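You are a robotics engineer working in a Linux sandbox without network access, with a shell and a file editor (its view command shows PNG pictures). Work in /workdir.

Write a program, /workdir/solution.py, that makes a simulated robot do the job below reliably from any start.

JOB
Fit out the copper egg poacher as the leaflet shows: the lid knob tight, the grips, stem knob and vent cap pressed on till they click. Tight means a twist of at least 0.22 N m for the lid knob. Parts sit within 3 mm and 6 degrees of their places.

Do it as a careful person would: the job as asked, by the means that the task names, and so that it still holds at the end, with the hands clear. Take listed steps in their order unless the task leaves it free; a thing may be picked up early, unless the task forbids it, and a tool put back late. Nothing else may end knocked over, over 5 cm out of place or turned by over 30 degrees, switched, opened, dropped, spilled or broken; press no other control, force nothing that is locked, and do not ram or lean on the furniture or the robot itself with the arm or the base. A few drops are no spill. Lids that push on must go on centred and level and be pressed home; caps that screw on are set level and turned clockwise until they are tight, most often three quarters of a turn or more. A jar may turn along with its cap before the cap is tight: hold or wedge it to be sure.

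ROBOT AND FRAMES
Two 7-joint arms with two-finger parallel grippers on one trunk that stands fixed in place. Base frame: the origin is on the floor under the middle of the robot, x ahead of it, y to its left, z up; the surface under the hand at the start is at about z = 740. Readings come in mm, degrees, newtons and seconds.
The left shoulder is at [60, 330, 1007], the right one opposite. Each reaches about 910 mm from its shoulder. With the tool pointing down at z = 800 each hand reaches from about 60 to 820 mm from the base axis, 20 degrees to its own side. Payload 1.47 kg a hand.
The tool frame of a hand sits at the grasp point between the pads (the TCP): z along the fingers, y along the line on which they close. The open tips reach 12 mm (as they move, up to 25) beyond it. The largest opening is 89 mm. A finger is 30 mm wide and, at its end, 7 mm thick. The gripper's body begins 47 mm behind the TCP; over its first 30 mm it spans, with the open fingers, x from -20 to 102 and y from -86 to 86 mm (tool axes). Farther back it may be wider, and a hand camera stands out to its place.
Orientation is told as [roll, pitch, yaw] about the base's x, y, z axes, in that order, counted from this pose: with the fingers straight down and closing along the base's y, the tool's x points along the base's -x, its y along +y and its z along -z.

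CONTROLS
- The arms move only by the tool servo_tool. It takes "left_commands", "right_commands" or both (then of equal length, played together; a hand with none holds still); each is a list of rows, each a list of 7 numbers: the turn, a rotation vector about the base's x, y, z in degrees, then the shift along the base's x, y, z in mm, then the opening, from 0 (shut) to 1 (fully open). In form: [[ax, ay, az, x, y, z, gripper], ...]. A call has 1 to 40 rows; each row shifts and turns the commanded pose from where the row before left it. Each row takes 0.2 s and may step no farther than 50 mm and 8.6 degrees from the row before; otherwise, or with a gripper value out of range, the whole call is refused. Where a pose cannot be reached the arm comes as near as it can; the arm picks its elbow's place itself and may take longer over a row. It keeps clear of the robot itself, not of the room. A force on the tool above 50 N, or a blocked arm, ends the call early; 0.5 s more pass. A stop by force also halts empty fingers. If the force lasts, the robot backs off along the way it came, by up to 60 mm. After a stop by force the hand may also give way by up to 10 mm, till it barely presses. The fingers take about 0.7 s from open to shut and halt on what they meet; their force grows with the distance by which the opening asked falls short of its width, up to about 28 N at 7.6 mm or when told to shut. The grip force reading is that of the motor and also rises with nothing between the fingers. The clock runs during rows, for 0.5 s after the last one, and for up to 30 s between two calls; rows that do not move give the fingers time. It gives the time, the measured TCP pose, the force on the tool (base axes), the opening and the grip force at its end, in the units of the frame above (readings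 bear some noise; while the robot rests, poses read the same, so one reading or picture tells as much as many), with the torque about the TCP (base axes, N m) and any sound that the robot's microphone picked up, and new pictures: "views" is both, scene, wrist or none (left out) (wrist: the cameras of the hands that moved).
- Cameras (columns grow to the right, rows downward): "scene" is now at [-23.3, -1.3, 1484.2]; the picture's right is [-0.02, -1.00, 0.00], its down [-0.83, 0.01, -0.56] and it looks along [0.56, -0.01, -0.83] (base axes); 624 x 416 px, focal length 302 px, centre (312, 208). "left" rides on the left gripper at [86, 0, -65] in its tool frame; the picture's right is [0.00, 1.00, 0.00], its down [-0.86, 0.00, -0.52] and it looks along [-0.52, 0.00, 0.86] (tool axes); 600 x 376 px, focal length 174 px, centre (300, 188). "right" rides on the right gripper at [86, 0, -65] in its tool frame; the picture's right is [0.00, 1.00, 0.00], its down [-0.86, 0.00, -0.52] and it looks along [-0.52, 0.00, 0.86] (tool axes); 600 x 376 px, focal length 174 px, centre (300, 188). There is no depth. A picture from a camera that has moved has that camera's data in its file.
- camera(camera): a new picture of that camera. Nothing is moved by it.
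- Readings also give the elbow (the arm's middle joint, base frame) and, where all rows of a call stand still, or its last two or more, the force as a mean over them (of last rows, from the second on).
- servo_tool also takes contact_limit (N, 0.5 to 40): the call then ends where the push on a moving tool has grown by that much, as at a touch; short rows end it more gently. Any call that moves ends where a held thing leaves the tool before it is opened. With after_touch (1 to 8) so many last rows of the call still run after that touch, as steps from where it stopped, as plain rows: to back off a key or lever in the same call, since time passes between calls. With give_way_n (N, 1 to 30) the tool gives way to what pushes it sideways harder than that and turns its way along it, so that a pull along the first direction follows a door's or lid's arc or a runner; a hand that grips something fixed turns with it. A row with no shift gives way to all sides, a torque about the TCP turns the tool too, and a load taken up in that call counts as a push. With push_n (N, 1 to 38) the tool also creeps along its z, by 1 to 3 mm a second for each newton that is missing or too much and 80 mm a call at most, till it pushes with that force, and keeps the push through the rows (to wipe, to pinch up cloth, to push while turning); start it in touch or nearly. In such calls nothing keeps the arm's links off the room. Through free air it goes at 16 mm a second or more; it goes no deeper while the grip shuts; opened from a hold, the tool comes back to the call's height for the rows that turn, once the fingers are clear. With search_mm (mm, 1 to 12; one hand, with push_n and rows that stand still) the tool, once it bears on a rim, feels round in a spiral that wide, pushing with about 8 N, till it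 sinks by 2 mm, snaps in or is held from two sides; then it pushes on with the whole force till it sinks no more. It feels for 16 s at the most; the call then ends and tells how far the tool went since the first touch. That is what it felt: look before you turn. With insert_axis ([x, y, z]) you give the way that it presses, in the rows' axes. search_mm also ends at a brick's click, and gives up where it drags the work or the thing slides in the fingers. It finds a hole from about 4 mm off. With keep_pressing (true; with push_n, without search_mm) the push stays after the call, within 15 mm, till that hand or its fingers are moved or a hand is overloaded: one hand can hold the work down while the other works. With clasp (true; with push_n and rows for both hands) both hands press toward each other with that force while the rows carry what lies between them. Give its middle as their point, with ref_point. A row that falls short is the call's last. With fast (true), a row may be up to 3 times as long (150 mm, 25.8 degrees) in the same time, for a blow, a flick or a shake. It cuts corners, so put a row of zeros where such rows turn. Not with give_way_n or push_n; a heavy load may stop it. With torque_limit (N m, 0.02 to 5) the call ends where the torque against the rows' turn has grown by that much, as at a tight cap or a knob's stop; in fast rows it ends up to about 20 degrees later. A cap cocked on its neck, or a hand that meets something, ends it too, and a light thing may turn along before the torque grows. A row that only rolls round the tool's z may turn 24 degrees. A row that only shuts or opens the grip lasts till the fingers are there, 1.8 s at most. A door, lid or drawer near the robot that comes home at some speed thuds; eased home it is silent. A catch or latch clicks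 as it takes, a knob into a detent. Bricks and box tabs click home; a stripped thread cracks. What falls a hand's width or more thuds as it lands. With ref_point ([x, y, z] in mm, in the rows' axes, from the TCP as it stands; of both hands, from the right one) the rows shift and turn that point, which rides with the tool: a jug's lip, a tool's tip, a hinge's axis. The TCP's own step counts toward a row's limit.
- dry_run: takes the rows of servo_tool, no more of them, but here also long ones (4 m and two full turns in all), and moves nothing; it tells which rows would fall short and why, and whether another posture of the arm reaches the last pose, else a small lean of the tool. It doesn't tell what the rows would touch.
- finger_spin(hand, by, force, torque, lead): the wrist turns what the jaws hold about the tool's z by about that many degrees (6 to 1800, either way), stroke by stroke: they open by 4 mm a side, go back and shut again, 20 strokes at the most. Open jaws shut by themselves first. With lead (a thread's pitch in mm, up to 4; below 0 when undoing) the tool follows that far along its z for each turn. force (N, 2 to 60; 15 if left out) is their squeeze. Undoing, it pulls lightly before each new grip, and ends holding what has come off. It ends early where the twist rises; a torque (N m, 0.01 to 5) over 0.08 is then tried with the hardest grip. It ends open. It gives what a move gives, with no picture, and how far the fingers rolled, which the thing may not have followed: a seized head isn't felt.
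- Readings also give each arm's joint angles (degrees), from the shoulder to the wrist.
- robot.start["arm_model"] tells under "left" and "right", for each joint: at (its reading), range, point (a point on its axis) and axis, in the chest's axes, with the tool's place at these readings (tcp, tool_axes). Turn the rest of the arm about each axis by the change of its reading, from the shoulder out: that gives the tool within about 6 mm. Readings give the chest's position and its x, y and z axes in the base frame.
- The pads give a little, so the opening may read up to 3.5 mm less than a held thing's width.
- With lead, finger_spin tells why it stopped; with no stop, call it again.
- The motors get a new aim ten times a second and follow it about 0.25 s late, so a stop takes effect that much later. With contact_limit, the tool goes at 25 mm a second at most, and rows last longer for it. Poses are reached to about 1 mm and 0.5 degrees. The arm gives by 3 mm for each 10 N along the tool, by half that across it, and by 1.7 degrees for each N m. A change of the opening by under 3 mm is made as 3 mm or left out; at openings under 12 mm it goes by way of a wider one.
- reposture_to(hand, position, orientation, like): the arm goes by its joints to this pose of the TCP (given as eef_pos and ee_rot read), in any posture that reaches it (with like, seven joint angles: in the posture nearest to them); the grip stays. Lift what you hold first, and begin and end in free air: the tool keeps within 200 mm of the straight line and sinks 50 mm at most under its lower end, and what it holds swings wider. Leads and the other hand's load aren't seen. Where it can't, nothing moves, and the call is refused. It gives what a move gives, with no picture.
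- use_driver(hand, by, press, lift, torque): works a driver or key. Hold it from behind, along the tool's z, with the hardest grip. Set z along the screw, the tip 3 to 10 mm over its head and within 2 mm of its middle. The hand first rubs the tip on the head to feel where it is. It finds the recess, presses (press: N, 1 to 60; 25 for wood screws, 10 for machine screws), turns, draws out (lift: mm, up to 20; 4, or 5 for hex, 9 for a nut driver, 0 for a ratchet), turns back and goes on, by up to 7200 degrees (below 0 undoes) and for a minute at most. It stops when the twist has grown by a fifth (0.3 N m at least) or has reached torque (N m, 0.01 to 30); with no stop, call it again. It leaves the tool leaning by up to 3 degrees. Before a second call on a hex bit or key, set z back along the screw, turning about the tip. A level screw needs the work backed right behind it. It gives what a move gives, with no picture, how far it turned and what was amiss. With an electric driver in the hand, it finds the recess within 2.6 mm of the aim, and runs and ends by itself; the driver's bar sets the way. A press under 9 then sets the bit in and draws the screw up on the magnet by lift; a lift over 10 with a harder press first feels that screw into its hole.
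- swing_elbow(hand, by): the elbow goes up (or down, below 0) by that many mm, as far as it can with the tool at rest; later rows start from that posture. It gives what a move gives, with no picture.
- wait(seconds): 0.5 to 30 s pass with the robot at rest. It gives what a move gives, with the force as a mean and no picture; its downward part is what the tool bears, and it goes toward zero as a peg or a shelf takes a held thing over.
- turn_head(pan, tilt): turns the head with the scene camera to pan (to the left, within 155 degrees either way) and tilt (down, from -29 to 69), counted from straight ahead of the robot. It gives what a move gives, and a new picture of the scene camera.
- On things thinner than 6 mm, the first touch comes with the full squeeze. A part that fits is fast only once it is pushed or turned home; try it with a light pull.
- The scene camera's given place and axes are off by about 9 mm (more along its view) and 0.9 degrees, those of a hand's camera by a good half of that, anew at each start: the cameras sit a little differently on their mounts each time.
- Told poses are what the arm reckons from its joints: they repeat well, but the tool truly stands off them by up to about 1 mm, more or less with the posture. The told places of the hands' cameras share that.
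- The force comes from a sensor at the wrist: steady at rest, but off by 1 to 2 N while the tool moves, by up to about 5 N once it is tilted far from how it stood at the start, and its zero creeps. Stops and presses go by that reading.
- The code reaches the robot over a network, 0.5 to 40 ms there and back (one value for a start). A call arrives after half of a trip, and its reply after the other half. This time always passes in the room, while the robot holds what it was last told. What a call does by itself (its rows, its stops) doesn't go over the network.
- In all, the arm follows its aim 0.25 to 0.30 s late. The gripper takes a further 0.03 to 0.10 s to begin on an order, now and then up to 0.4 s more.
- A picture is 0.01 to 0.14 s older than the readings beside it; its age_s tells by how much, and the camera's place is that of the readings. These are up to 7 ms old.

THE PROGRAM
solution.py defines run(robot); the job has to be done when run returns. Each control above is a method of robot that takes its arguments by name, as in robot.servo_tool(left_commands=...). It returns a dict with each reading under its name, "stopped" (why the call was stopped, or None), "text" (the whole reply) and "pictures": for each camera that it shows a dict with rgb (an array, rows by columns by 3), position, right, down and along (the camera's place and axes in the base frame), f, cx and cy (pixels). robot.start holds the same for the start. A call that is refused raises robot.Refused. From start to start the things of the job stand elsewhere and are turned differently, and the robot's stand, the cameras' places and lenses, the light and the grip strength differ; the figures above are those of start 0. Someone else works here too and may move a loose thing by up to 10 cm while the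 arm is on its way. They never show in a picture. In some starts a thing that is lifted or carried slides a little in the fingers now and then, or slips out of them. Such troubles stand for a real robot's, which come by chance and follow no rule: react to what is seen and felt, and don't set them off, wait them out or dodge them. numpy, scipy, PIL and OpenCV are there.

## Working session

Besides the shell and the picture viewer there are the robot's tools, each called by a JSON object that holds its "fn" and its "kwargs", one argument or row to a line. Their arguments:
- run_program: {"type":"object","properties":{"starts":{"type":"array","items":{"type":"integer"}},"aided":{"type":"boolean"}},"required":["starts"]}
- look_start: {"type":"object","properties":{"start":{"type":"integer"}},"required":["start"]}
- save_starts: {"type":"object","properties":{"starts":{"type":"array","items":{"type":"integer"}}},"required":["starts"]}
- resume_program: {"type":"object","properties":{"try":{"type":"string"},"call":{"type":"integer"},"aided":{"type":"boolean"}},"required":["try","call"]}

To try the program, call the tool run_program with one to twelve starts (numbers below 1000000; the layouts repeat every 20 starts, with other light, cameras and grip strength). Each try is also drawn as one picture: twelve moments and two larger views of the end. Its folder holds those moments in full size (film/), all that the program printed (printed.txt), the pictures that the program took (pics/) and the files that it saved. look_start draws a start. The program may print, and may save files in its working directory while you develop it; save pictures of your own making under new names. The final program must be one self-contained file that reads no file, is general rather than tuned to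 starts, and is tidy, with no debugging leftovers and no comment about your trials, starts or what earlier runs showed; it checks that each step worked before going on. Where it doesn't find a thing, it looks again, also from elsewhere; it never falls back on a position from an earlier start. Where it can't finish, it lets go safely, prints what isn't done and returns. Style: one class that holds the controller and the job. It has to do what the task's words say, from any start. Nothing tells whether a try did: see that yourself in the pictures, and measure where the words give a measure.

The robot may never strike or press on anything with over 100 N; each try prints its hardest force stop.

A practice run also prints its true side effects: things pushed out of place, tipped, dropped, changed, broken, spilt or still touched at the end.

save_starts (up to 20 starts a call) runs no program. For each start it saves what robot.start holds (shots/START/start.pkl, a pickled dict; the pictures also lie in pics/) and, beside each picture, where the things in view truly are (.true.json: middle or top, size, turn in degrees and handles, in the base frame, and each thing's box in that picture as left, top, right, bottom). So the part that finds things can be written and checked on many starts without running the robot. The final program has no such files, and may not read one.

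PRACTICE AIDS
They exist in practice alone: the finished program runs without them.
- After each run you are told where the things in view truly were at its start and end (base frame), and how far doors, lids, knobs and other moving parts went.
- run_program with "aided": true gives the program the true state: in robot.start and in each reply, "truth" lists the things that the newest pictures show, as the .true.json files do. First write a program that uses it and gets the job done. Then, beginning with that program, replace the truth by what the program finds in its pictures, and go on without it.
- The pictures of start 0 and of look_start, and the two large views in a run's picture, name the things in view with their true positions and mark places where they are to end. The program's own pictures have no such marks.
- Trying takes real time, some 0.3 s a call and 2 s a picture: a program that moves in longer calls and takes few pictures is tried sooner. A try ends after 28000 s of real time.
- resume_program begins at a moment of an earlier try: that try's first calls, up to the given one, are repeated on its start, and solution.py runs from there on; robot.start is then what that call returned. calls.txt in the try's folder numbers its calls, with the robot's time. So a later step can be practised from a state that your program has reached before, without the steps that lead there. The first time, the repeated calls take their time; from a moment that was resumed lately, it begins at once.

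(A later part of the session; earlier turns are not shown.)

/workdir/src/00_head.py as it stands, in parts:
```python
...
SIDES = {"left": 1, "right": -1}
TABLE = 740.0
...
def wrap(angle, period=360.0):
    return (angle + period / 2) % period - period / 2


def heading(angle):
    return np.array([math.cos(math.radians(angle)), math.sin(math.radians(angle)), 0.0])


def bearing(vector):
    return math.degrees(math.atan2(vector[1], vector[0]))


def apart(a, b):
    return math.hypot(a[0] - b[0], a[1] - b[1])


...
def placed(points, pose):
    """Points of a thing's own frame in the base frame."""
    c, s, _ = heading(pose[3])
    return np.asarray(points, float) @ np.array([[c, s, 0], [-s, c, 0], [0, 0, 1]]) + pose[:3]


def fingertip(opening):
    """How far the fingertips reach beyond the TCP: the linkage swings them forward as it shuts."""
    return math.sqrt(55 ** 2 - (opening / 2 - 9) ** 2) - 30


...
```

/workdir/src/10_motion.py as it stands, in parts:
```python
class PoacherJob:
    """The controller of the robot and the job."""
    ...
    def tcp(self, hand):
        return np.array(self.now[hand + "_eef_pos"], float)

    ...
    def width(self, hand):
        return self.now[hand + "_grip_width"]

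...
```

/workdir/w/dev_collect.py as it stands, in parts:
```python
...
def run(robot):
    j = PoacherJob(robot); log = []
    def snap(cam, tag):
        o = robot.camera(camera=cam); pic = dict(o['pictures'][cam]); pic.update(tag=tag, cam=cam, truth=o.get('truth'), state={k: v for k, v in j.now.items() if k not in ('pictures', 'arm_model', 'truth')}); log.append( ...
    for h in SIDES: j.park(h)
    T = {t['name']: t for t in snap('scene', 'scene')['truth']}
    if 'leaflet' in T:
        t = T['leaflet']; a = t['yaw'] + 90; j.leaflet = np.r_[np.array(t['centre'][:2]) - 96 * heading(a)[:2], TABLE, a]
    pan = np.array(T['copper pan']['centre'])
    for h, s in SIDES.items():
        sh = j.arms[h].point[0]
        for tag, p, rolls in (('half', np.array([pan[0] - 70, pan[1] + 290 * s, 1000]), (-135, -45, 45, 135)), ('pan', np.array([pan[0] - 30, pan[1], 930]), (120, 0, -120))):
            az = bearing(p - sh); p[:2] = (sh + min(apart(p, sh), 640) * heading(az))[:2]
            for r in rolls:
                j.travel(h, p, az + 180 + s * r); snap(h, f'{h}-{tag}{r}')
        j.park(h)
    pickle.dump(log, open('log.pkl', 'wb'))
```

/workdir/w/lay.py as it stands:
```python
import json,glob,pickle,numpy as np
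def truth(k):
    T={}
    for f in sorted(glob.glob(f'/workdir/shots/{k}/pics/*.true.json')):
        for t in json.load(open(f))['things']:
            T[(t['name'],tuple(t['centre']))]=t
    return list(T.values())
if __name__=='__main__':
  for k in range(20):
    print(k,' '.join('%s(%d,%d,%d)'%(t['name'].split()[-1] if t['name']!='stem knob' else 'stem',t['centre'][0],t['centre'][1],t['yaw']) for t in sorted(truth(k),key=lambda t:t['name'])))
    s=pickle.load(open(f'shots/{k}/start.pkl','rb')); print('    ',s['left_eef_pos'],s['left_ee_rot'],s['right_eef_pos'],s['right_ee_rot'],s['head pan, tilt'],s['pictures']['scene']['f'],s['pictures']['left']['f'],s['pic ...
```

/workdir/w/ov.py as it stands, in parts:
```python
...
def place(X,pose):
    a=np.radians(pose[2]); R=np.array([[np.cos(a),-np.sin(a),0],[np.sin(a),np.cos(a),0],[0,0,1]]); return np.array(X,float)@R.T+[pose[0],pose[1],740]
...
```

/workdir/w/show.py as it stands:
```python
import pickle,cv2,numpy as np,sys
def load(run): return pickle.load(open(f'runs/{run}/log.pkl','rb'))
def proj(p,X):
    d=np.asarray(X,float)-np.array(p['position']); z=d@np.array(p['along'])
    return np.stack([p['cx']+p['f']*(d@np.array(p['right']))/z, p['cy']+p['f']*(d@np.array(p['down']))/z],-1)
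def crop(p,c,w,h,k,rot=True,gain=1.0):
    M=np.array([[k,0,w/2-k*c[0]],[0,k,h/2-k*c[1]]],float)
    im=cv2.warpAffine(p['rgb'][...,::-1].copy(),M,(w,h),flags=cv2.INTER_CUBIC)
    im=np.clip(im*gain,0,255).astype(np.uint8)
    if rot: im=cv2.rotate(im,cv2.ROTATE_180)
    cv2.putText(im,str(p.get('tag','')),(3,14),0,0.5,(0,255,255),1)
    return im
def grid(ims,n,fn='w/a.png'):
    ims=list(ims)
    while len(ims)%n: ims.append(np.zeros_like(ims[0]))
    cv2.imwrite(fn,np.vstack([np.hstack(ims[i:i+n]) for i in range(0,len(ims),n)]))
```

```bash
cd /workdir/src; python - <<'E'
s=open('00_head.py').read()
s=s.rstrip('\n')+'''


def ramp(values, zero, one):
    return np.clip((values - zero) / (one - zero), 0.0, 1.0)


def rings(*circles, at=(0.0, 0.0), count=72):
    """Points on level circles, each given by its radius and height."""
    a = np.linspace(0, 2 * math.pi, count, endpoint=False)
    return np.vstack([np.c_[at[0] + r * np.cos(a), at[1] + r * np.sin(a), np.full(count, z)] for r, z in circles])


def box(xs, ys, zs):
    return np.array([(x, y, z) for x in xs for y in ys for z in zs], float)


def outline(colour, points, hole=False):
    """A convex piece of a thing whose edge shows in a picture where that colour ends."""
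    return Record(colour=colour, points=points, hole=hole)


def kind(name, colour, spot, body, posts, marks=(), period=0, count=1):
    """What a sort of thing looks like.

    spot: a height, and the radii of a ring of its colour and of a ring around it.
    body, marks: its outlines that don't, and that do, show how it is turned.
    posts: upright cylinders (x, y, top, radius) that cover it.
    """
    return Record(name=name, colour=colour, spot=spot, body=list(body), marks=list(marks), period=period,
                  posts=np.array(posts, float), count=count)


GRIP_SHAPE = np.vstack([rings((4.0, 0), (4.0, 12), (3.1, 14.1), (1.0, 15), at=(x, y), count=12)
                        for x in (-10, 10) for y in (-24, 24)])
HOLES = [48.2 * heading(a) for a in (45, 135, 225, 315)]
LUG, LUG_TOP, LEDGE, LID_SEAT, VENT = 111.0, 54.0, 42.0, 60.0, 42.0
LEAFLET = Record(width=420.0, top=262.0, depth=195.0, lean=math.radians(30), margin=5.0)

PAN = kind("pan", "grey", (66, 0, 86, 98, 107), [outline("grey", rings((91.2, 66)))],
           [(0, 0, 66, 93)] + [(x, y, 69, 19) for x in (-LUG, LUG) for y in (-15, 15)],
           [outline("grey", box((85 * s, 122.8 * s), (-23.5, 23.5), (51, 54))) for s in (-1, 1)], period=180)
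GRIP = kind("side grip", "grey", (12, 0, 12, 35, 42), [], [(0, y, 15, 18) for y in (-14, 0, 14)],
            [outline("grey", GRIP_SHAPE)], period=180, count=2)
RACK = kind("rack", "grey", (2, 75, 81, 88, 96), [outline("grey", rings((83.6, 0), (83.6, 2)))],
            [(0, 0, 2, 84), (0, 0, 24, 7)],
            [outline("grey", rings((24.6, 1), at=hole, count=48), hole=True) for hole in HOLES], period=90)
STEM_KNOB = kind("stem knob", "blue", (9, 0, 8, 15, 21),
                 [outline("blue", rings((10, 0), (10, 12), (9.4, 13.4), (8, 14)))], [(0, 0, 14, 10)])
CUP = kind("egg cup", "grey", (24, 0, 26, 33, 40), [outline("grey", rings((18.5, 0), (28, 23.4), (28, 25.5)))],
           [(0, 0, 26, 28), (25, 0, 42, 8)], [outline("grey", box((23.5, 26.5), (-7, 7), (25, 42)))],
           period=360, count=4)
LID = kind("lid", "copper", (12, 15, 75, 97, 106),
           [outline("grey", rings((91.5, 6.8))), outline("copper", rings((83, 7.5)))],
           [(0, 0, 10, 92), (0, 0, 18, 75), (0, 0, 24, 50), (0, 0, 44, 7), (VENT, 0, 31, 4)],
           [outline("grey", rings((3, 30.5), at=(VENT, 0), count=24))], period=360)
COLLAR = kind("collar", "yellow", (8, 10, 19, 26, 32), [outline("yellow", rings((21, 0), (21, 8.5), (20.5, 9)))],
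              [(0, 0, 9, 21)])
LID_KNOB = kind("lid knob", "grey", (20, 0, 15, 25, 32),
                [outline("grey", rings((11, 0), (17, 12), (17, 23), (16.1, 25.1), (14, 26)))], [(0, 0, 26, 17)])
VENT_CAP = kind("vent cap", "red", (9, 0, 6, 13, 19),
                [outline("red", rings((7.5, 0), (7.5, 12), (6.9, 13.4), (5.5, 14)))], [(0, 0, 14, 8)])
KINDS = (PAN, LID, RACK, CUP, GRIP, LID_KNOB, COLLAR, STEM_KNOB, VENT_CAP)


'''
open('00_head.py','w').write(s)
E
cat > 20_vision.py <<'E'
    # ------------------------------------------------------------------ pictures

    def snap(self, camera):
        return self.develop(camera, self.robot.camera(camera=camera)["pictures"][camera])

    def develop(self, camera, picture):
        """A picture with its camera, its colours against the table's, and the part that the hand hides."""
        left, _, right = np.linalg.svd([picture["right"], picture["down"], picture["along"]])
        view = Record(camera=camera, rgb=picture["rgb"].astype(np.float32), f=picture["f"], axes=left @ right,
                      origin=np.array(picture["position"], float),
                      centre=np.array([picture["cx"], picture["cy"]]) - 0.5)
        view.open = np.ones(view.rgb.shape[:2], np.uint8)
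        if camera in SIDES:
            self.mask_hand(view)
        logs = np.log(cv2.GaussianBlur(view.rgb, (0, 0), 0.7) + 8)
        pixels, seen = self.pixels(view, box(range(150, 900, 10), range(-600, 600, 10), [TABLE]))
        samples = logs[tuple(pixels[seen].round().astype(int).T[::-1])]
        bluish = samples[(samples[:, 2] - samples[:, 0] > 0.13) & (samples[:, 2] - samples[:, 1] > 0.05)]
        if len(bluish) >= 60 or camera not in self.table_colour:
            self.table_colour[camera] = np.median(np.c_[bluish[:, ::2] - bluish[:, 1:2], bluish[:, 1]], 0)
        red, blue, light = (logs[..., 0] - logs[..., 1], logs[..., 2] - logs[..., 1], logs[..., 1])
        red, blue, light = (values - usual for values, usual in zip((red, blue, light), self.table_colour[camera]))
        warm = red - blue
        vivid = ramp(warm, 0.6, 0.9)
        hue = np.degrees(np.arctan2(-blue - 0.1, red - 0.1))
        view.light = light
        view.colours = {
            "table": 1 - ramp(np.maximum(np.abs(warm + 0.03) - 0.03, np.abs(red + blue)), 0.1, 0.22),
            "grey": ramp(warm, 0.08, 0.24) * (1 - vivid),
            "white": ramp(warm, 0.08, 0.24) * ramp(light, 0.0, 0.35),
            "blue": ramp(-warm, 0.15, 0.5),
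            "red": vivid * ramp(hue, 30, 18),
            "copper": vivid * ramp(hue, 15, 27) * ramp(hue, 66, 56),
            "yellow": vivid * ramp(hue, 52, 64),
        }
        return view

    def mask_hand(self, view):
        hand = view.camera
        half, tip = self.width(hand) / 2, fingertip(self.width(hand))
        pieces = [piece * [1, side, 1] for side in (-1, 1) for piece in (
            box((-15, 15), (half, half + 13), (tip, tip - 38)),
            np.vstack([box((-18, 18), (half - 2, half + 22), [tip - 34]), box((-22, 22), (5, half + 44), [-50])]))]
        if self.held[hand] is not None:
            pieces.append(self.held[hand].outline)
        margin = 3 if self.mounts[hand].any() else 18
        view.fingers = view.open
        for number, piece in enumerate(pieces):
            if number == 4:
                view.open = view.fingers.copy()
            hull = cv2.convexHull(self.project(view, self.tcp(hand) + piece @ self.axes(hand).T).astype(np.int32))
            cv2.fillConvexPoly(view.open, hull, 0)
            cv2.polylines(view.open, [hull], True, 0, 2 * margin)

    def lens(self, view, mount=None):
        """Where a camera truly is and how it is turned, given how it sits on its mount."""
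        mount = self.mounts[view.camera] if mount is None else mount
        return view.origin + mount[:3] @ view.axes, cv2.Rodrigues(np.radians(mount[3:]))[0] @ view.axes

    def project(self, view, points, mount=None):
        origin, axes = self.lens(view, mount)
        local = (points - origin) @ axes.T
        return view.centre + view.f * local[..., :2] / np.maximum(local[..., 2:], 1.0)

    def pixels(self, view, points):
        pixels = self.project(view, points)
        return pixels, self.shown(view.open, pixels)

    @staticmethod
    def shown(mask, pixels):
        corner = np.array(mask.shape[::-1]) - 4
        columns, rows = np.moveaxis(np.clip(pixels, 0, corner).astype(int), -1, 0)
        return np.all((pixels > 3) & (pixels < corner), -1) & (mask[rows, columns] > 0)

    @staticmethod
    def sample(image, pixels):
        return map_coordinates(image, [pixels[..., 1], pixels[..., 0]], order=1, mode="nearest")

    # --------------------------------------------------------------- model fitting

    def trace(self, view, shape, pose, others=()):
        """Points round a shape's outline in a picture: in its own frame, in pixels, and their normals."""
        corners = self.project(view, placed(shape.points, pose))
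        hull = cv2.convexHull(corners.astype(np.float32), returnPoints=False)[:, 0]
        sides = corners[np.roll(hull, -1)] - corners[hull]
        lengths = np.maximum(np.linalg.norm(sides, axis=1), 1e-9)
        along = np.linspace(0, lengths.sum(), int(np.clip(lengths.sum() / 1.5, 16, 240)), endpoint=False)
        side = np.searchsorted(np.cumsum(lengths), along, side="right")
        share = ((along - np.cumsum(lengths)[side]) / lengths[side] + 1)[:, None]
        points = shape.points[hull[side]] * (1 - share) + shape.points[np.roll(hull, -1)[side]] * share
        pixels = self.project(view, placed(points, pose))
        normals = (sides / lengths[:, None])[side] @ [[0, -1], [1, 0]]
        keep = self.shown(view.open, pixels)
        for other in others:
            if other is not shape and other.colour == shape.colour and not (other.hole or shape.hole):
                cover = cv2.convexHull(self.project(view, placed(other.points, pose)).astype(np.float32))[:, 0]
                outward = (np.roll(cover, -1, 0) - cover) @ [[0, -1], [1, 0]]
                outward /= np.maximum(np.linalg.norm(outward, axis=1), 1e-9)[:, None]
                keep &= (pixels @ outward.T - (cover * outward).sum(1)).max(1) > 1.0
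        return points[keep], pixels[keep], normals[keep] * (-1 if shape.hole else 1)

    def match(self, view, shapes, pose, window):
        """Pairs the outlines of a thing with the nearest edges in a picture."""
        offsets = np.arange(-window - 3, window + 3.01, 0.25)
        pairs, sought = [(np.zeros((0, 3)), np.zeros((0, 2)), np.zeros((0, 2)))], 0
        for shape in shapes:
            points, pixels, normals = self.trace(view, shape, pose, shapes)
            if not len(points):
                continue
            across = pixels[:, None] + offsets[:, None] * normals[:, None]
            profile = np.stack([self.sample(view.rgb[..., c], across) for c in range(3)], -1)
            steep = 4 * np.linalg.norm(gaussian_filter1d(profile, 2.5, axis=1, order=1), axis=-1)
            if shape.colour is None:
                steep[:, np.abs(offsets) > window] = 0
                good = steep.max(1) > 3
            else:
                fall = -4 * gaussian_filter1d(self.sample(view.colours[shape.colour], across), 3, axis=1, order=1)
                fall[:, np.abs(offsets) > window] = 0
                good = fall.max(1) > 0.12
                steep[np.abs(offsets - offsets[fall.argmax(1)][:, None]) > 1.5] = 0
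            peak = np.clip(steep.argmax(1), 1, len(offsets) - 2)
            before, top, after = (steep[np.arange(len(peak)), peak + k] for k in (-1, 0, 1))
            good &= (before > 0) & (after > 0)
            offset = offsets[peak] + 0.125 * (before - after) / np.minimum(before - 2 * top + after, -1e-6)
            pairs.append((points[good], normals[good], (pixels + offset[:, None] * normals)[good]))
            sought += len(points)
        points, normals, edges = (np.vstack(column) for column in zip(*pairs))
        return Record(view=view, points=points, normals=normals, edges=edges, sought=sought)

    def misfit(self, match, pose, mount=None):
        return ((self.project(match.view, placed(match.points, pose), mount) - match.edges) * match.normals).sum(1)

    def fit(self, views, shapes, pose, windows=(4, 2, 1.5), free=(1, 1, 0, 1)):
        """Moves a thing's model onto its edges; gives the pose and the share of the outline that bears it out."""
        pose, free = np.array(pose, float), np.array(free, float)
        start = pose.copy()
        for window in windows:
            matches = [self.match(view, shapes, pose, window) for view in views]
            if sum(len(match.points) for match in matches) < 8:
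                return start, 0.0

            def residuals(change):
                return np.concatenate([self.misfit(match, start + free * change[:4]) + change[4] for match in matches]
                                      + [change * [0.02, 0.02, 0.1, 0.02, 1.0]])

            change = least_squares(residuals, np.r_[pose - start, 0], loss="soft_l1" if window > 2 else "cauchy",
                                   f_scale=0.2 * window, ftol=1e-4).x
            pose = start + free * change[:4]
        borne_out = np.sum(np.abs(residuals(change)[:-5]) < 0.8)
        return pose, borne_out / max(sum(match.sought for match in matches), 16)

    def find_turn(self, views, what, pose):
        """Tries all turns of a thing for the one at which its marks stand out best."""
        def evidence(yaw):
            total = 0.0
            for view in views:
                for mark in what.marks:
                    _, pixels, normals = self.trace(view, mark, np.r_[pose[:3], yaw], what.body)
                    colour = view.colours[mark.colour]
                    total += np.sum(self.sample(colour, pixels - 1.5 * normals)
                                    - self.sample(colour, pixels + 2 * normals))
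            return total

        return np.r_[pose[:3], max(np.arange(0.0, what.period, 6.0), key=evidence)]

    def locate(self, views, what, pose, windows=(5, 3, 1.5)):
        """The pose of a thing that lies about there, turned any way."""
        if what.body:
            pose, _ = self.fit(views, what.body, pose, windows[:2], free=(1, 1, 0, 0))
        if what.period:
            pose = self.find_turn(views, what, pose)
        return self.fit(views, what.body + what.marks, pose, windows[bool(what.body):], (1, 1, 0, what.period > 0))

    # ----------------------------------------------------------------- detection

    def on_table(self, points, inset=0.0):
        offset = points[..., :2] - self.table.centre
        return np.all(np.abs(offset @ self.table.axes.T) < self.table.half - inset, -1)

    def spots(self, view, what):
        """Places on the table where a patch of a thing's colour and size stands alone."""
        height, *radii = what.spot
        cell = 2.0 if radii[-1] < 50 else 4.0
        span = 400 if view.camera in SIDES else 800
        middle = view.origin if view.camera in SIDES else self.table.centre
        steps = np.arange(-span, span, cell)
        grid = np.stack(np.meshgrid(middle[0] + steps, middle[1] + steps, [TABLE + height]), -1)[:, :, 0]
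        if (height, cell) not in view.__dict__.setdefault("plans", {}):
            view.plans[height, cell] = self.pixels(view, grid)
        pixels, seen = view.plans[height, cell]
        pixels, seen = pixels.astype(np.float32), seen.astype(np.float32)
        own, table = (cv2.remap(view.colours[colour].astype(np.float32), pixels, None, cv2.INTER_LINEAR) * seen
                      for colour in (what.colour, "table"))
        reach = np.arange(-math.ceil(radii[-1] / cell), math.ceil(radii[-1] / cell) + 1) * cell
        distance = np.hypot(reach, reach[:, None])
        inner, outer = (((distance >= a) & (distance <= b)).astype(np.float32) for a, b in (radii[:2], radii[2:]))

        def mean(image, ring):
            return cv2.filter2D(image, -1, ring / ring.sum(), borderType=cv2.BORDER_CONSTANT)

        seen_inner, seen_outer = mean(seen, inner) + 1e-3, mean(seen, outer) + 1e-3
        score = mean(own, inner) / seen_inner - mean(own, outer) / seen_outer
        score[(seen_inner < 0.75) | (seen_outer < 0.55) | (mean(table, outer) < 0.35 * seen_outer)
              | ~self.on_table(grid, 5)] = 0
        score = cv2.GaussianBlur(score, (0, 0), 1.5)
        found = []
        while len(found) < what.count + 5 and score.max() > 0.3:
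            peak = grid[np.unravel_index(score.argmax(), score.shape)]
            score[np.hypot(grid[..., 0] - peak[0], grid[..., 1] - peak[1]) < radii[2]] = 0
            found.append(np.array([peak[0], peak[1], TABLE, 0.0]))
        return found

    def detect(self, view, kinds=KINDS):
        """The loose things that a picture shows on the table."""
        found = []
        for what in kinds:
            for spot in self.spots(view, what):
                if any(other.score > 0.75 and self.overlap(other, spot) for other in found):
                    continue
                pose, score = self.locate([view], what, spot)
                inside = self.project(view, placed(rings((what.spot[2] * 0.7, what.spot[0]), count=24), pose))
                light = np.median(self.sample(view.light, inside))
                if what in (GRIP, LID_KNOB) and light > 0.1 or what is CUP and light < -0.7:
                    continue
                if score > 0.45 and apart(pose, spot) < what.spot[2] + 5:
                    found.append(Record(kind=what, pose=pose, score=score, view=view))
        found.sort(key=lambda thing: -thing.score - thing.kind.spot[2] / 400)
        kept = []
        for thing in found:
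            if not any(self.overlap(other, thing.pose) or self.overlap(thing, other.pose) for other in kept):
                kept.append(thing)
        return kept

    @staticmethod
    def overlap(thing, place):
        posts = placed(thing.kind.posts[:, :3], thing.pose)
        return bool(np.any(np.hypot(*(posts[:, :2] - place[:2]).T) < thing.kind.posts[:, 3] + 4))

    def find_table(self, view):
        """The table's top, as the rectangle round the largest patch of its colour."""
        patch = cv2.morphologyEx(((view.colours["table"] > 0.5) & (view.light > -0.6)).astype(np.uint8),
                                 cv2.MORPH_OPEN, np.ones((7, 7), np.uint8))
        contour = max(cv2.findContours(patch, cv2.RETR_EXTERNAL, cv2.CHAIN_APPROX_SIMPLE)[0], key=cv2.contourArea)
        origin, axes = self.lens(view)
        rays = np.c_[(contour[:, 0] - view.centre) / view.f, np.ones(len(contour))] @ axes
        corners = origin + rays * (TABLE - origin[2]) / np.minimum(rays[:, 2:], -0.1)
        centre, size, angle = cv2.minAreaRect(corners[:, :2].astype(np.float32))
        self.table = Record(centre=np.array(centre), half=np.array(size) / 2,
                            axes=np.array([heading(angle)[:2], heading(angle + 90)[:2]]))

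    def find_leaflet(self, view):
        """The middle of the leaflet's foot, and the way that it leans."""
        back = LEAFLET.top * math.tan(LEAFLET.lean)
        half = LEAFLET.width / 2
        sheet = np.array([(0, -half, 0), (0, half, 0), (back, half, LEAFLET.top), (back, -half, LEAFLET.top)])
        shares = np.linspace(0, 1, 10, endpoint=False)[:, None, None]
        border = (sheet + shares * (np.roll(sheet, -1, 0) - sheet)).reshape(-1, 3)
        middle = sheet.mean(0)
        white = cv2.GaussianBlur(view.colours["white"].astype(np.float32), (0, 0), 2)
        feet = box(range(350, 1150, 14), range(-500, 500, 16), [TABLE])
        feet = feet[self.on_table(feet)]
        tries = []
        for yaw in range(-40, 41, 5):
            inner, outer = (self.project(view, feet[:, None] + placed(middle + scale * (border - middle), [0, 0, 0, yaw]))
                            for scale in (0.92, 1.1))
            score = (self.sample(white, inner) - self.sample(white, outer)).mean(1)
            tries.append((score.max(), yaw, score.argmax()))
        score, yaw, foot = max(tries)
        pose, borne_out = self.fit([view], [outline("white", sheet)], np.r_[feet[foot], yaw], (6, 4, 2))
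        self.leaflet = pose if score > 0.3 and borne_out > 0.25 else None
        return score, borne_out

    def calibrate(self, camera, sightings, things_move=True):
        """Finds how a camera sits on its mount, from the things that its pictures show."""
        things = list({id(thing): thing for thing, _ in sightings}.values())
        number = {id(thing): k for k, thing in enumerate(things)}
        starts = np.array([thing.pose for thing in things])
        free = np.array([1, 1, 0, 1]) * things_move
        matches = [(number[id(thing)], self.match(seen.view, thing.kind.body + thing.kind.marks, seen.pose, 1.5))
                   for thing, seen in sightings]
        values = np.r_[self.mounts[camera], np.zeros(4 * len(things))]

        def residuals(values):
            poses = starts + free * values[6:].reshape(-1, 4)
            return np.concatenate([self.misfit(match, poses[k], values[:6]) for k, match in matches]
                                  + [values[:6] * ([0.05] * 3 + [0.5] * 3), values[6:] * 0.01])

        for loss, scale in (("soft_l1", 1.0), ("cauchy", 0.4), ("cauchy", 0.3)):
            values = least_squares(residuals, values, loss=loss, f_scale=scale, ftol=1e-4).x
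            self.mounts[camera] = values[:6]
            poses = starts + free * values[6:].reshape(-1, 4)
            matches = [(k, self.match(match.view, things[k].kind.body + things[k].kind.marks, poses[k], 2))
                       for k, match in matches]
        for thing, pose in zip(things, poses):
            thing.pose = pose
        return np.median(np.abs(residuals(values)))

E
sed -i 's/        self.leaflet = None\r\?$/        self.table = self.leaflet = None\n        self.table_colour = {}/' 10_motion.py
cd ..; cat > w/off.py <<'E'
import sys,glob,pickle,time,types,os; sys.path.insert(0,'w')
from show import crop,grid
from lay import truth
exec(''.join(open(f).read() for f in sorted(glob.glob('src/[0-9]*.py'))))
np.set_printoptions(suppress=True,precision=2,linewidth=200)
NAMES={'copper pan':PAN,'cup rack':RACK,'egg cup':CUP,'copper lid':LID,'brass knob collar':COLLAR,'side grip':GRIP,'stem knob':STEM_KNOB,'lid knob':LID_KNOB,'vent cap':VENT_CAP}
def load(run):
    d=glob.glob('runs/'+run+'*')[0]; L=pickle.load(open(d+'/log.pkl','rb'))
    k=int(d.split('start')[1]); s=pickle.load(open(f'shots/{k%20}/start.pkl','rb'))
    j=PoacherJob(types.SimpleNamespace(start=s)); return j,L,k
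def dev(j,p):
    j.now=p['state']; return j.develop(p['cam'],p)
def terr(T,what,pose):
    c=[t for t in T if NAMES.get(t['name']) is what]
    if not c: return np.full(3,99.)
    t=min(c,key=lambda t:apart(t['centre'],pose))
    return np.r_[pose[:2]-t['centre'][:2],wrap(pose[3]-t['yaw'],what.period) if what.period else 0]
def draw(j,v,items,c=None,k=1,w=600,h=376,tag='',rot=True,gain=1.0):
    c=v.centre if c is None else (j.project(v,np.array(c[:3],float)) if len(c)>2 else np.array(c))
    rgb=v.rgb*(0.6+0.4*v.open[...,None])
    im=crop(dict(rgb=rgb.astype(np.uint8),tag=''),c,w,h,k,rot=False,gain=gain)
    for shapes,pose in items:
        for s in shapes:
            _,px,_=j.trace(v,s,pose,shapes)
            for q in (px-c)*k+[w/2,h/2]:
                if 0<=q[0]<w-1 and 0<=q[1]<h-1: im[int(round(q[1])),int(round(q[0]))]=(0,255,0)
    if rot and v.camera!='scene': im=cv2.rotate(im,cv2.ROTATE_180)
    cv2.putText(im,tag,(3,14),0,0.5,(0,255,255),1); return im
E
cat > w/t.py <<'E'
exec(open('w/off.py').read())
for r in sorted(glob.glob('runs/01[68]_*')):
    j,L,k=load(r[5:]); T=truth(k%20); t0=time.time()
    v=dev(j,L[0]); j.find_table(v); sc=j.find_leaflet(v); t1=time.time()
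    lf=[t for t in T if t['name']=='leaflet']
    print(k,'table',j.table.centre.round(),j.table.half.round(),round(wrap(bearing(j.table.axes[0]),90)),'leaflet',j.leaflet,np.array(sc),[(np.array(t['centre'][:2])-96*heading(t['yaw']+90)[:2],t['yaw']+90) for t in lf],round(t1-t0,1))
    D=j.detect(v); print('    ',round(time.time()-t1,1),[(d.kind.name,round(d.score,2),round(np.hypot(*terr(T,d.kind,d.pose)[:2]))) for d in D])
E
python w/t.py | sed 's/np.float64//g'
```

```text
0 table [574. -29.] [607. 358.] 0 leaflet [627.67 -21.65 740.    -4.22] [0.84 0.96] [(array([624.23, -13.3 ]), -4.0)] 0.9
     9.4 [('rack', (0.94), 7), ('lid', (0.87), 12), ('collar', (1.0), 11), ('stem knob', (1.0), 8), ('vent cap', (0.94), 10), ('side grip', (0.88), 8), ('egg cup', (0.78), 7), ('egg cup', (0.74), 6), ('egg cup', (0.74), 6), ('egg cup', (0.67), 6), ('side grip', (0.61), 14), ('lid knob', (0.57), 11)]
9 table [797.  69.] [375. 618.] 1 leaflet [937.68  63.56 740.    -3.56] [0.74 0.96] [] 0.7
     8.6 [('rack', (0.97), 17), ('collar', (1.0), 23), ('vent cap', (1.0), 27), ('stem knob', (0.94), 18), ('lid', (0.7), 30), ('egg cup', (0.76), 18), ('egg cup', (0.75), 16), ('egg cup', (0.71), 12), ('egg cup', (0.59), 14), ('lid knob', (0.52), 36)]
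101 table [669. -29.] [594. 355.] -1 leaflet [757.84 -23.63 740.    -2.84] [0.87 0.99] [] 0.7
     7.7 [('rack', (1.0), 15), ('lid', (0.84), 12), ('stem knob', (1.0), 15), ('collar', (0.97), 9), ('vent cap', (0.94), 7), ('egg cup', (0.86), 9), ('egg cup', (0.82), 11), ('egg cup', (0.8), 10), ('pan', (0.56), 12), ('egg cup', (0.6), 18), ('side grip', (0.52), 7)]
102 table [533. 124.] [620. 366.] 0 leaflet [672.86 181.24 740.    -5.86] [0.83 0.75] [(array([648.53, 189.03]), -6.0)] 0.5
     8.8 [('lid', (0.95), 18), ('rack', (0.88), 7), ('collar', (1.0), 13), ('stem knob', (1.0), 9), ('vent cap', (1.0), 16), ('egg cup', (0.83), 4), ('pan', (0.61), 9), ('side grip', (0.73), 11), ('egg cup', (0.68), 7), ('egg cup', (0.64), 13), ('egg cup', (0.63), 15), ('side grip', (0.54), 4)]
103 table [582.  46.] [362. 603.] 0 leaflet [696.63 103.67 740.    -0.65] [0.8 1. ] [] 0.6
     8.2 [('rack', (0.94), 13), ('collar', (1.0), 8), ('stem knob', (1.0), 11), ('lid', (0.82), 9), ('egg cup', (0.92), 12), ('egg cup', (0.92), 10), ('vent cap', (0.94), 9), ('pan', (0.73), 6), ('side grip', (0.89), 7), ('egg cup', (0.75), 14), ('egg cup', (0.65), 20), ('side grip', (0.58), 8), ('lid knob', (0.47), 623)]
105 table [541. -88.] [619. 364.] -1 leaflet [ 664.63 -146.95  740.     -2.05] [0.81 0.71] [] 0.9
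     10.5 [('lid', (0.96), 24), ('egg cup', (1.0), 9), ('collar', (1.0), 17), ('egg cup', (0.98), 13), ('vent cap', (1.0), 18), ('side grip', (0.91), 23), ('rack', (0.74), 13), ('stem knob', (0.89), 9), ('pan', (0.66), 16), ('egg cup', (0.79), 7), ('egg cup', (0.7), 13), ('lid knob', (0.64), 506), ('lid knob', (0.53), 22)]
106 table [579.  -1.] [358. 601.] 1 leaflet [655.8  -45.51 740.     0.7 ] [0.85 1.  ] [(array([648., -67.]), 0.0)] 0.8
     10.5 [('rack', (0.97), 20), ('lid', (0.93), 20), ('collar', (0.97), 18), ('vent cap', (1.0), 21), ('egg cup', (0.85), 14), ('stem knob', (0.88), 14), ('egg cup', (0.82), 14), ('side grip', (0.79), 16), ('egg cup', (0.74), 16), ('egg cup', (0.73), 17), ('pan', (0.5), 18), ('lid knob', (0.67), 19), ('side grip', (0.57), 15)]
107 table [606. -55.] [590. 345.] -1 leaflet [ 714.01 -106.33  740.      2.57] [0.75 0.97] [] 1.0
     9.7 [('rack', (0.88), 15), ('stem knob', (1.0), 16), ('pan', (0.8), 17), ('vent cap', (1.0), 23), ('side grip', (0.94), 13), ('lid', (0.75), 27), ('side grip', (0.9), 12), ('egg cup', (0.85), 9), ('collar', (0.83), 26), ('egg cup', (0.8), 11), ('lid knob', (0.81), 19), ('egg cup', (0.68), 7)]
108 table [522. -19.] [351. 612.] 0 leaflet [637.73  20.2  740.    -4.78] [0.79 1.  ] [(array([638.37,  22.37]), -5.0)] 0.8
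     10.6 [('rack', (0.9), 6), ('collar', (1.0), 8), ('egg cup', (0.97), 6), ('vent cap', (1.0), 9), ('lid', (0.77), 8), ('egg cup', (0.87), 6), ('side grip', (0.85), 7), ('egg cup', (0.74), 7), ('pan', (0.57), 6), ('egg cup', (0.7), 7), ('stem knob', (0.62), 8), ('lid knob', (0.57), 9)]
110 table [471.   1.] [591. 380.] 0 leaflet [621.37   0.95 740.    -1.49] [0.8  0.97] [(array([646.06,  29.35]), -2.0)] 0.9
     11.8 [('collar', (1.0), 27), ('lid knob', (1.0), 21), ('stem knob', (1.0), 34), ('vent cap', (1.0), 20), ('side grip', (0.97), 23), ('egg cup', (0.82), 24), ('lid', (0.69), 28), ('rack', (0.66), 42), ('egg cup', (0.76), 28), ('pan', (0.61), 27), ('side grip', (0.65), 29), ('egg cup', (0.58), 32), ('egg cup', (0.5), 36)]
111 table [524. -65.] [600. 353.] -1 leaflet [601.31  18.22 740.    -1.64] [0.81 1.  ] [(array([605.,  18.]), 0.0)] 1.0
     11.2 [('rack', (0.88), 5), ('egg cup', (1.0), 6), ('collar', (1.0), 11), ('egg cup', (0.98), 5), ('side grip', (1.0), 10), ('vent cap', (1.0), 12), ('egg cup', (0.9), 8), ('side grip', (0.9), 7), ('lid', (0.74), 13), ('egg cup', (0.82), 5), ('lid knob', (0.78), 9), ('pan', (0.55), 10), ('stem knob', (0.63), 6)]
112 table [568.  16.] [355. 599.] 0 leaflet [ 686.79 -114.88  740.      8.16] [0.75 0.99] [] 1.0
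     10.9 [('rack', (0.94), 17), ('lid', (0.86), 12), ('stem knob', (0.94), 18), ('vent cap', (0.94), 12), ('collar', (0.89), 11), ('egg cup', (0.83), 14), ('egg cup', (0.69), 15), ('pan', (0.48), 17), ('egg cup', (0.61), 18), ('side grip', (0.55), 13), ('side grip', (0.54), 16)]
```

```bash
cd /workdir; cat > w/t.py <<'E'
exec(open('w/off.py').read())
import cProfile,pstats
j,L,k=load('018_start112'); T=truth(k%20)
v=dev(j,L[0]); j.find_table(v)
pr=cProfile.Profile(); pr.enable(); D=j.detect(v); v2=dev(j,L[6]); D2=j.detect(v2); pr.disable()
pstats.Stats(pr).sort_stats('cumtime').print_stats(18)
ims=[]
for vv,DD in ((v,D),(v2,D2)):
  for d in [d for d in DD if d.kind in (PAN,GRIP,CUP)][:4]:
    ims.append(draw(j,vv,[(d.kind.body+d.kind.marks,d.pose)],d.pose+[0,0,d.kind.spot[0],0],(4 if d.kind is PAN else 10)*(1 if vv is v else 0.45),400,340,'%s %.2f'%(d.kind.name,d.score)))
grid(ims,4)
E
python w/t.py | cut -c1-150 | tail -26
```

```text
         811728 function calls (807990 primitive calls) in 15.733 seconds

   Ordered by: cumulative time
   List reduced from 369 to 18 due to restriction <18>

   ncalls  tottime  percall  cumtime  percall filename:lineno(function)
        2    0.013    0.006   15.691    7.846 <string>:536(detect)
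       18    0.857    0.048   11.225    0.624 <string>:503(spots)
       90    0.003    0.000    7.779    0.086 <string>:521(mean)
       90    7.770    0.086    7.770    0.086 {filter2D}
       35    0.001    0.000    4.410    0.126 <string>:489(locate)
       62    0.007    0.000    2.603    0.042 <string>:456(fit)
     2134    0.006    0.000    1.806    0.001 {built-in method builtins.max}
       26    0.000    0.000    1.806    0.069 <string>:475(find_turn)
     1050    0.048    0.000    1.800    0.002 <string>:477(evidence)
     1501    0.346    0.000    1.717    0.001 <string>:404(trace)
     8296    0.963    0.000    1.441    0.000 <string>:383(project)
       17    0.002    0.000    1.007    0.059 <string>:388(pixels)
       18    0.862    0.048    0.995    0.055 <string>:499(on_table)
```

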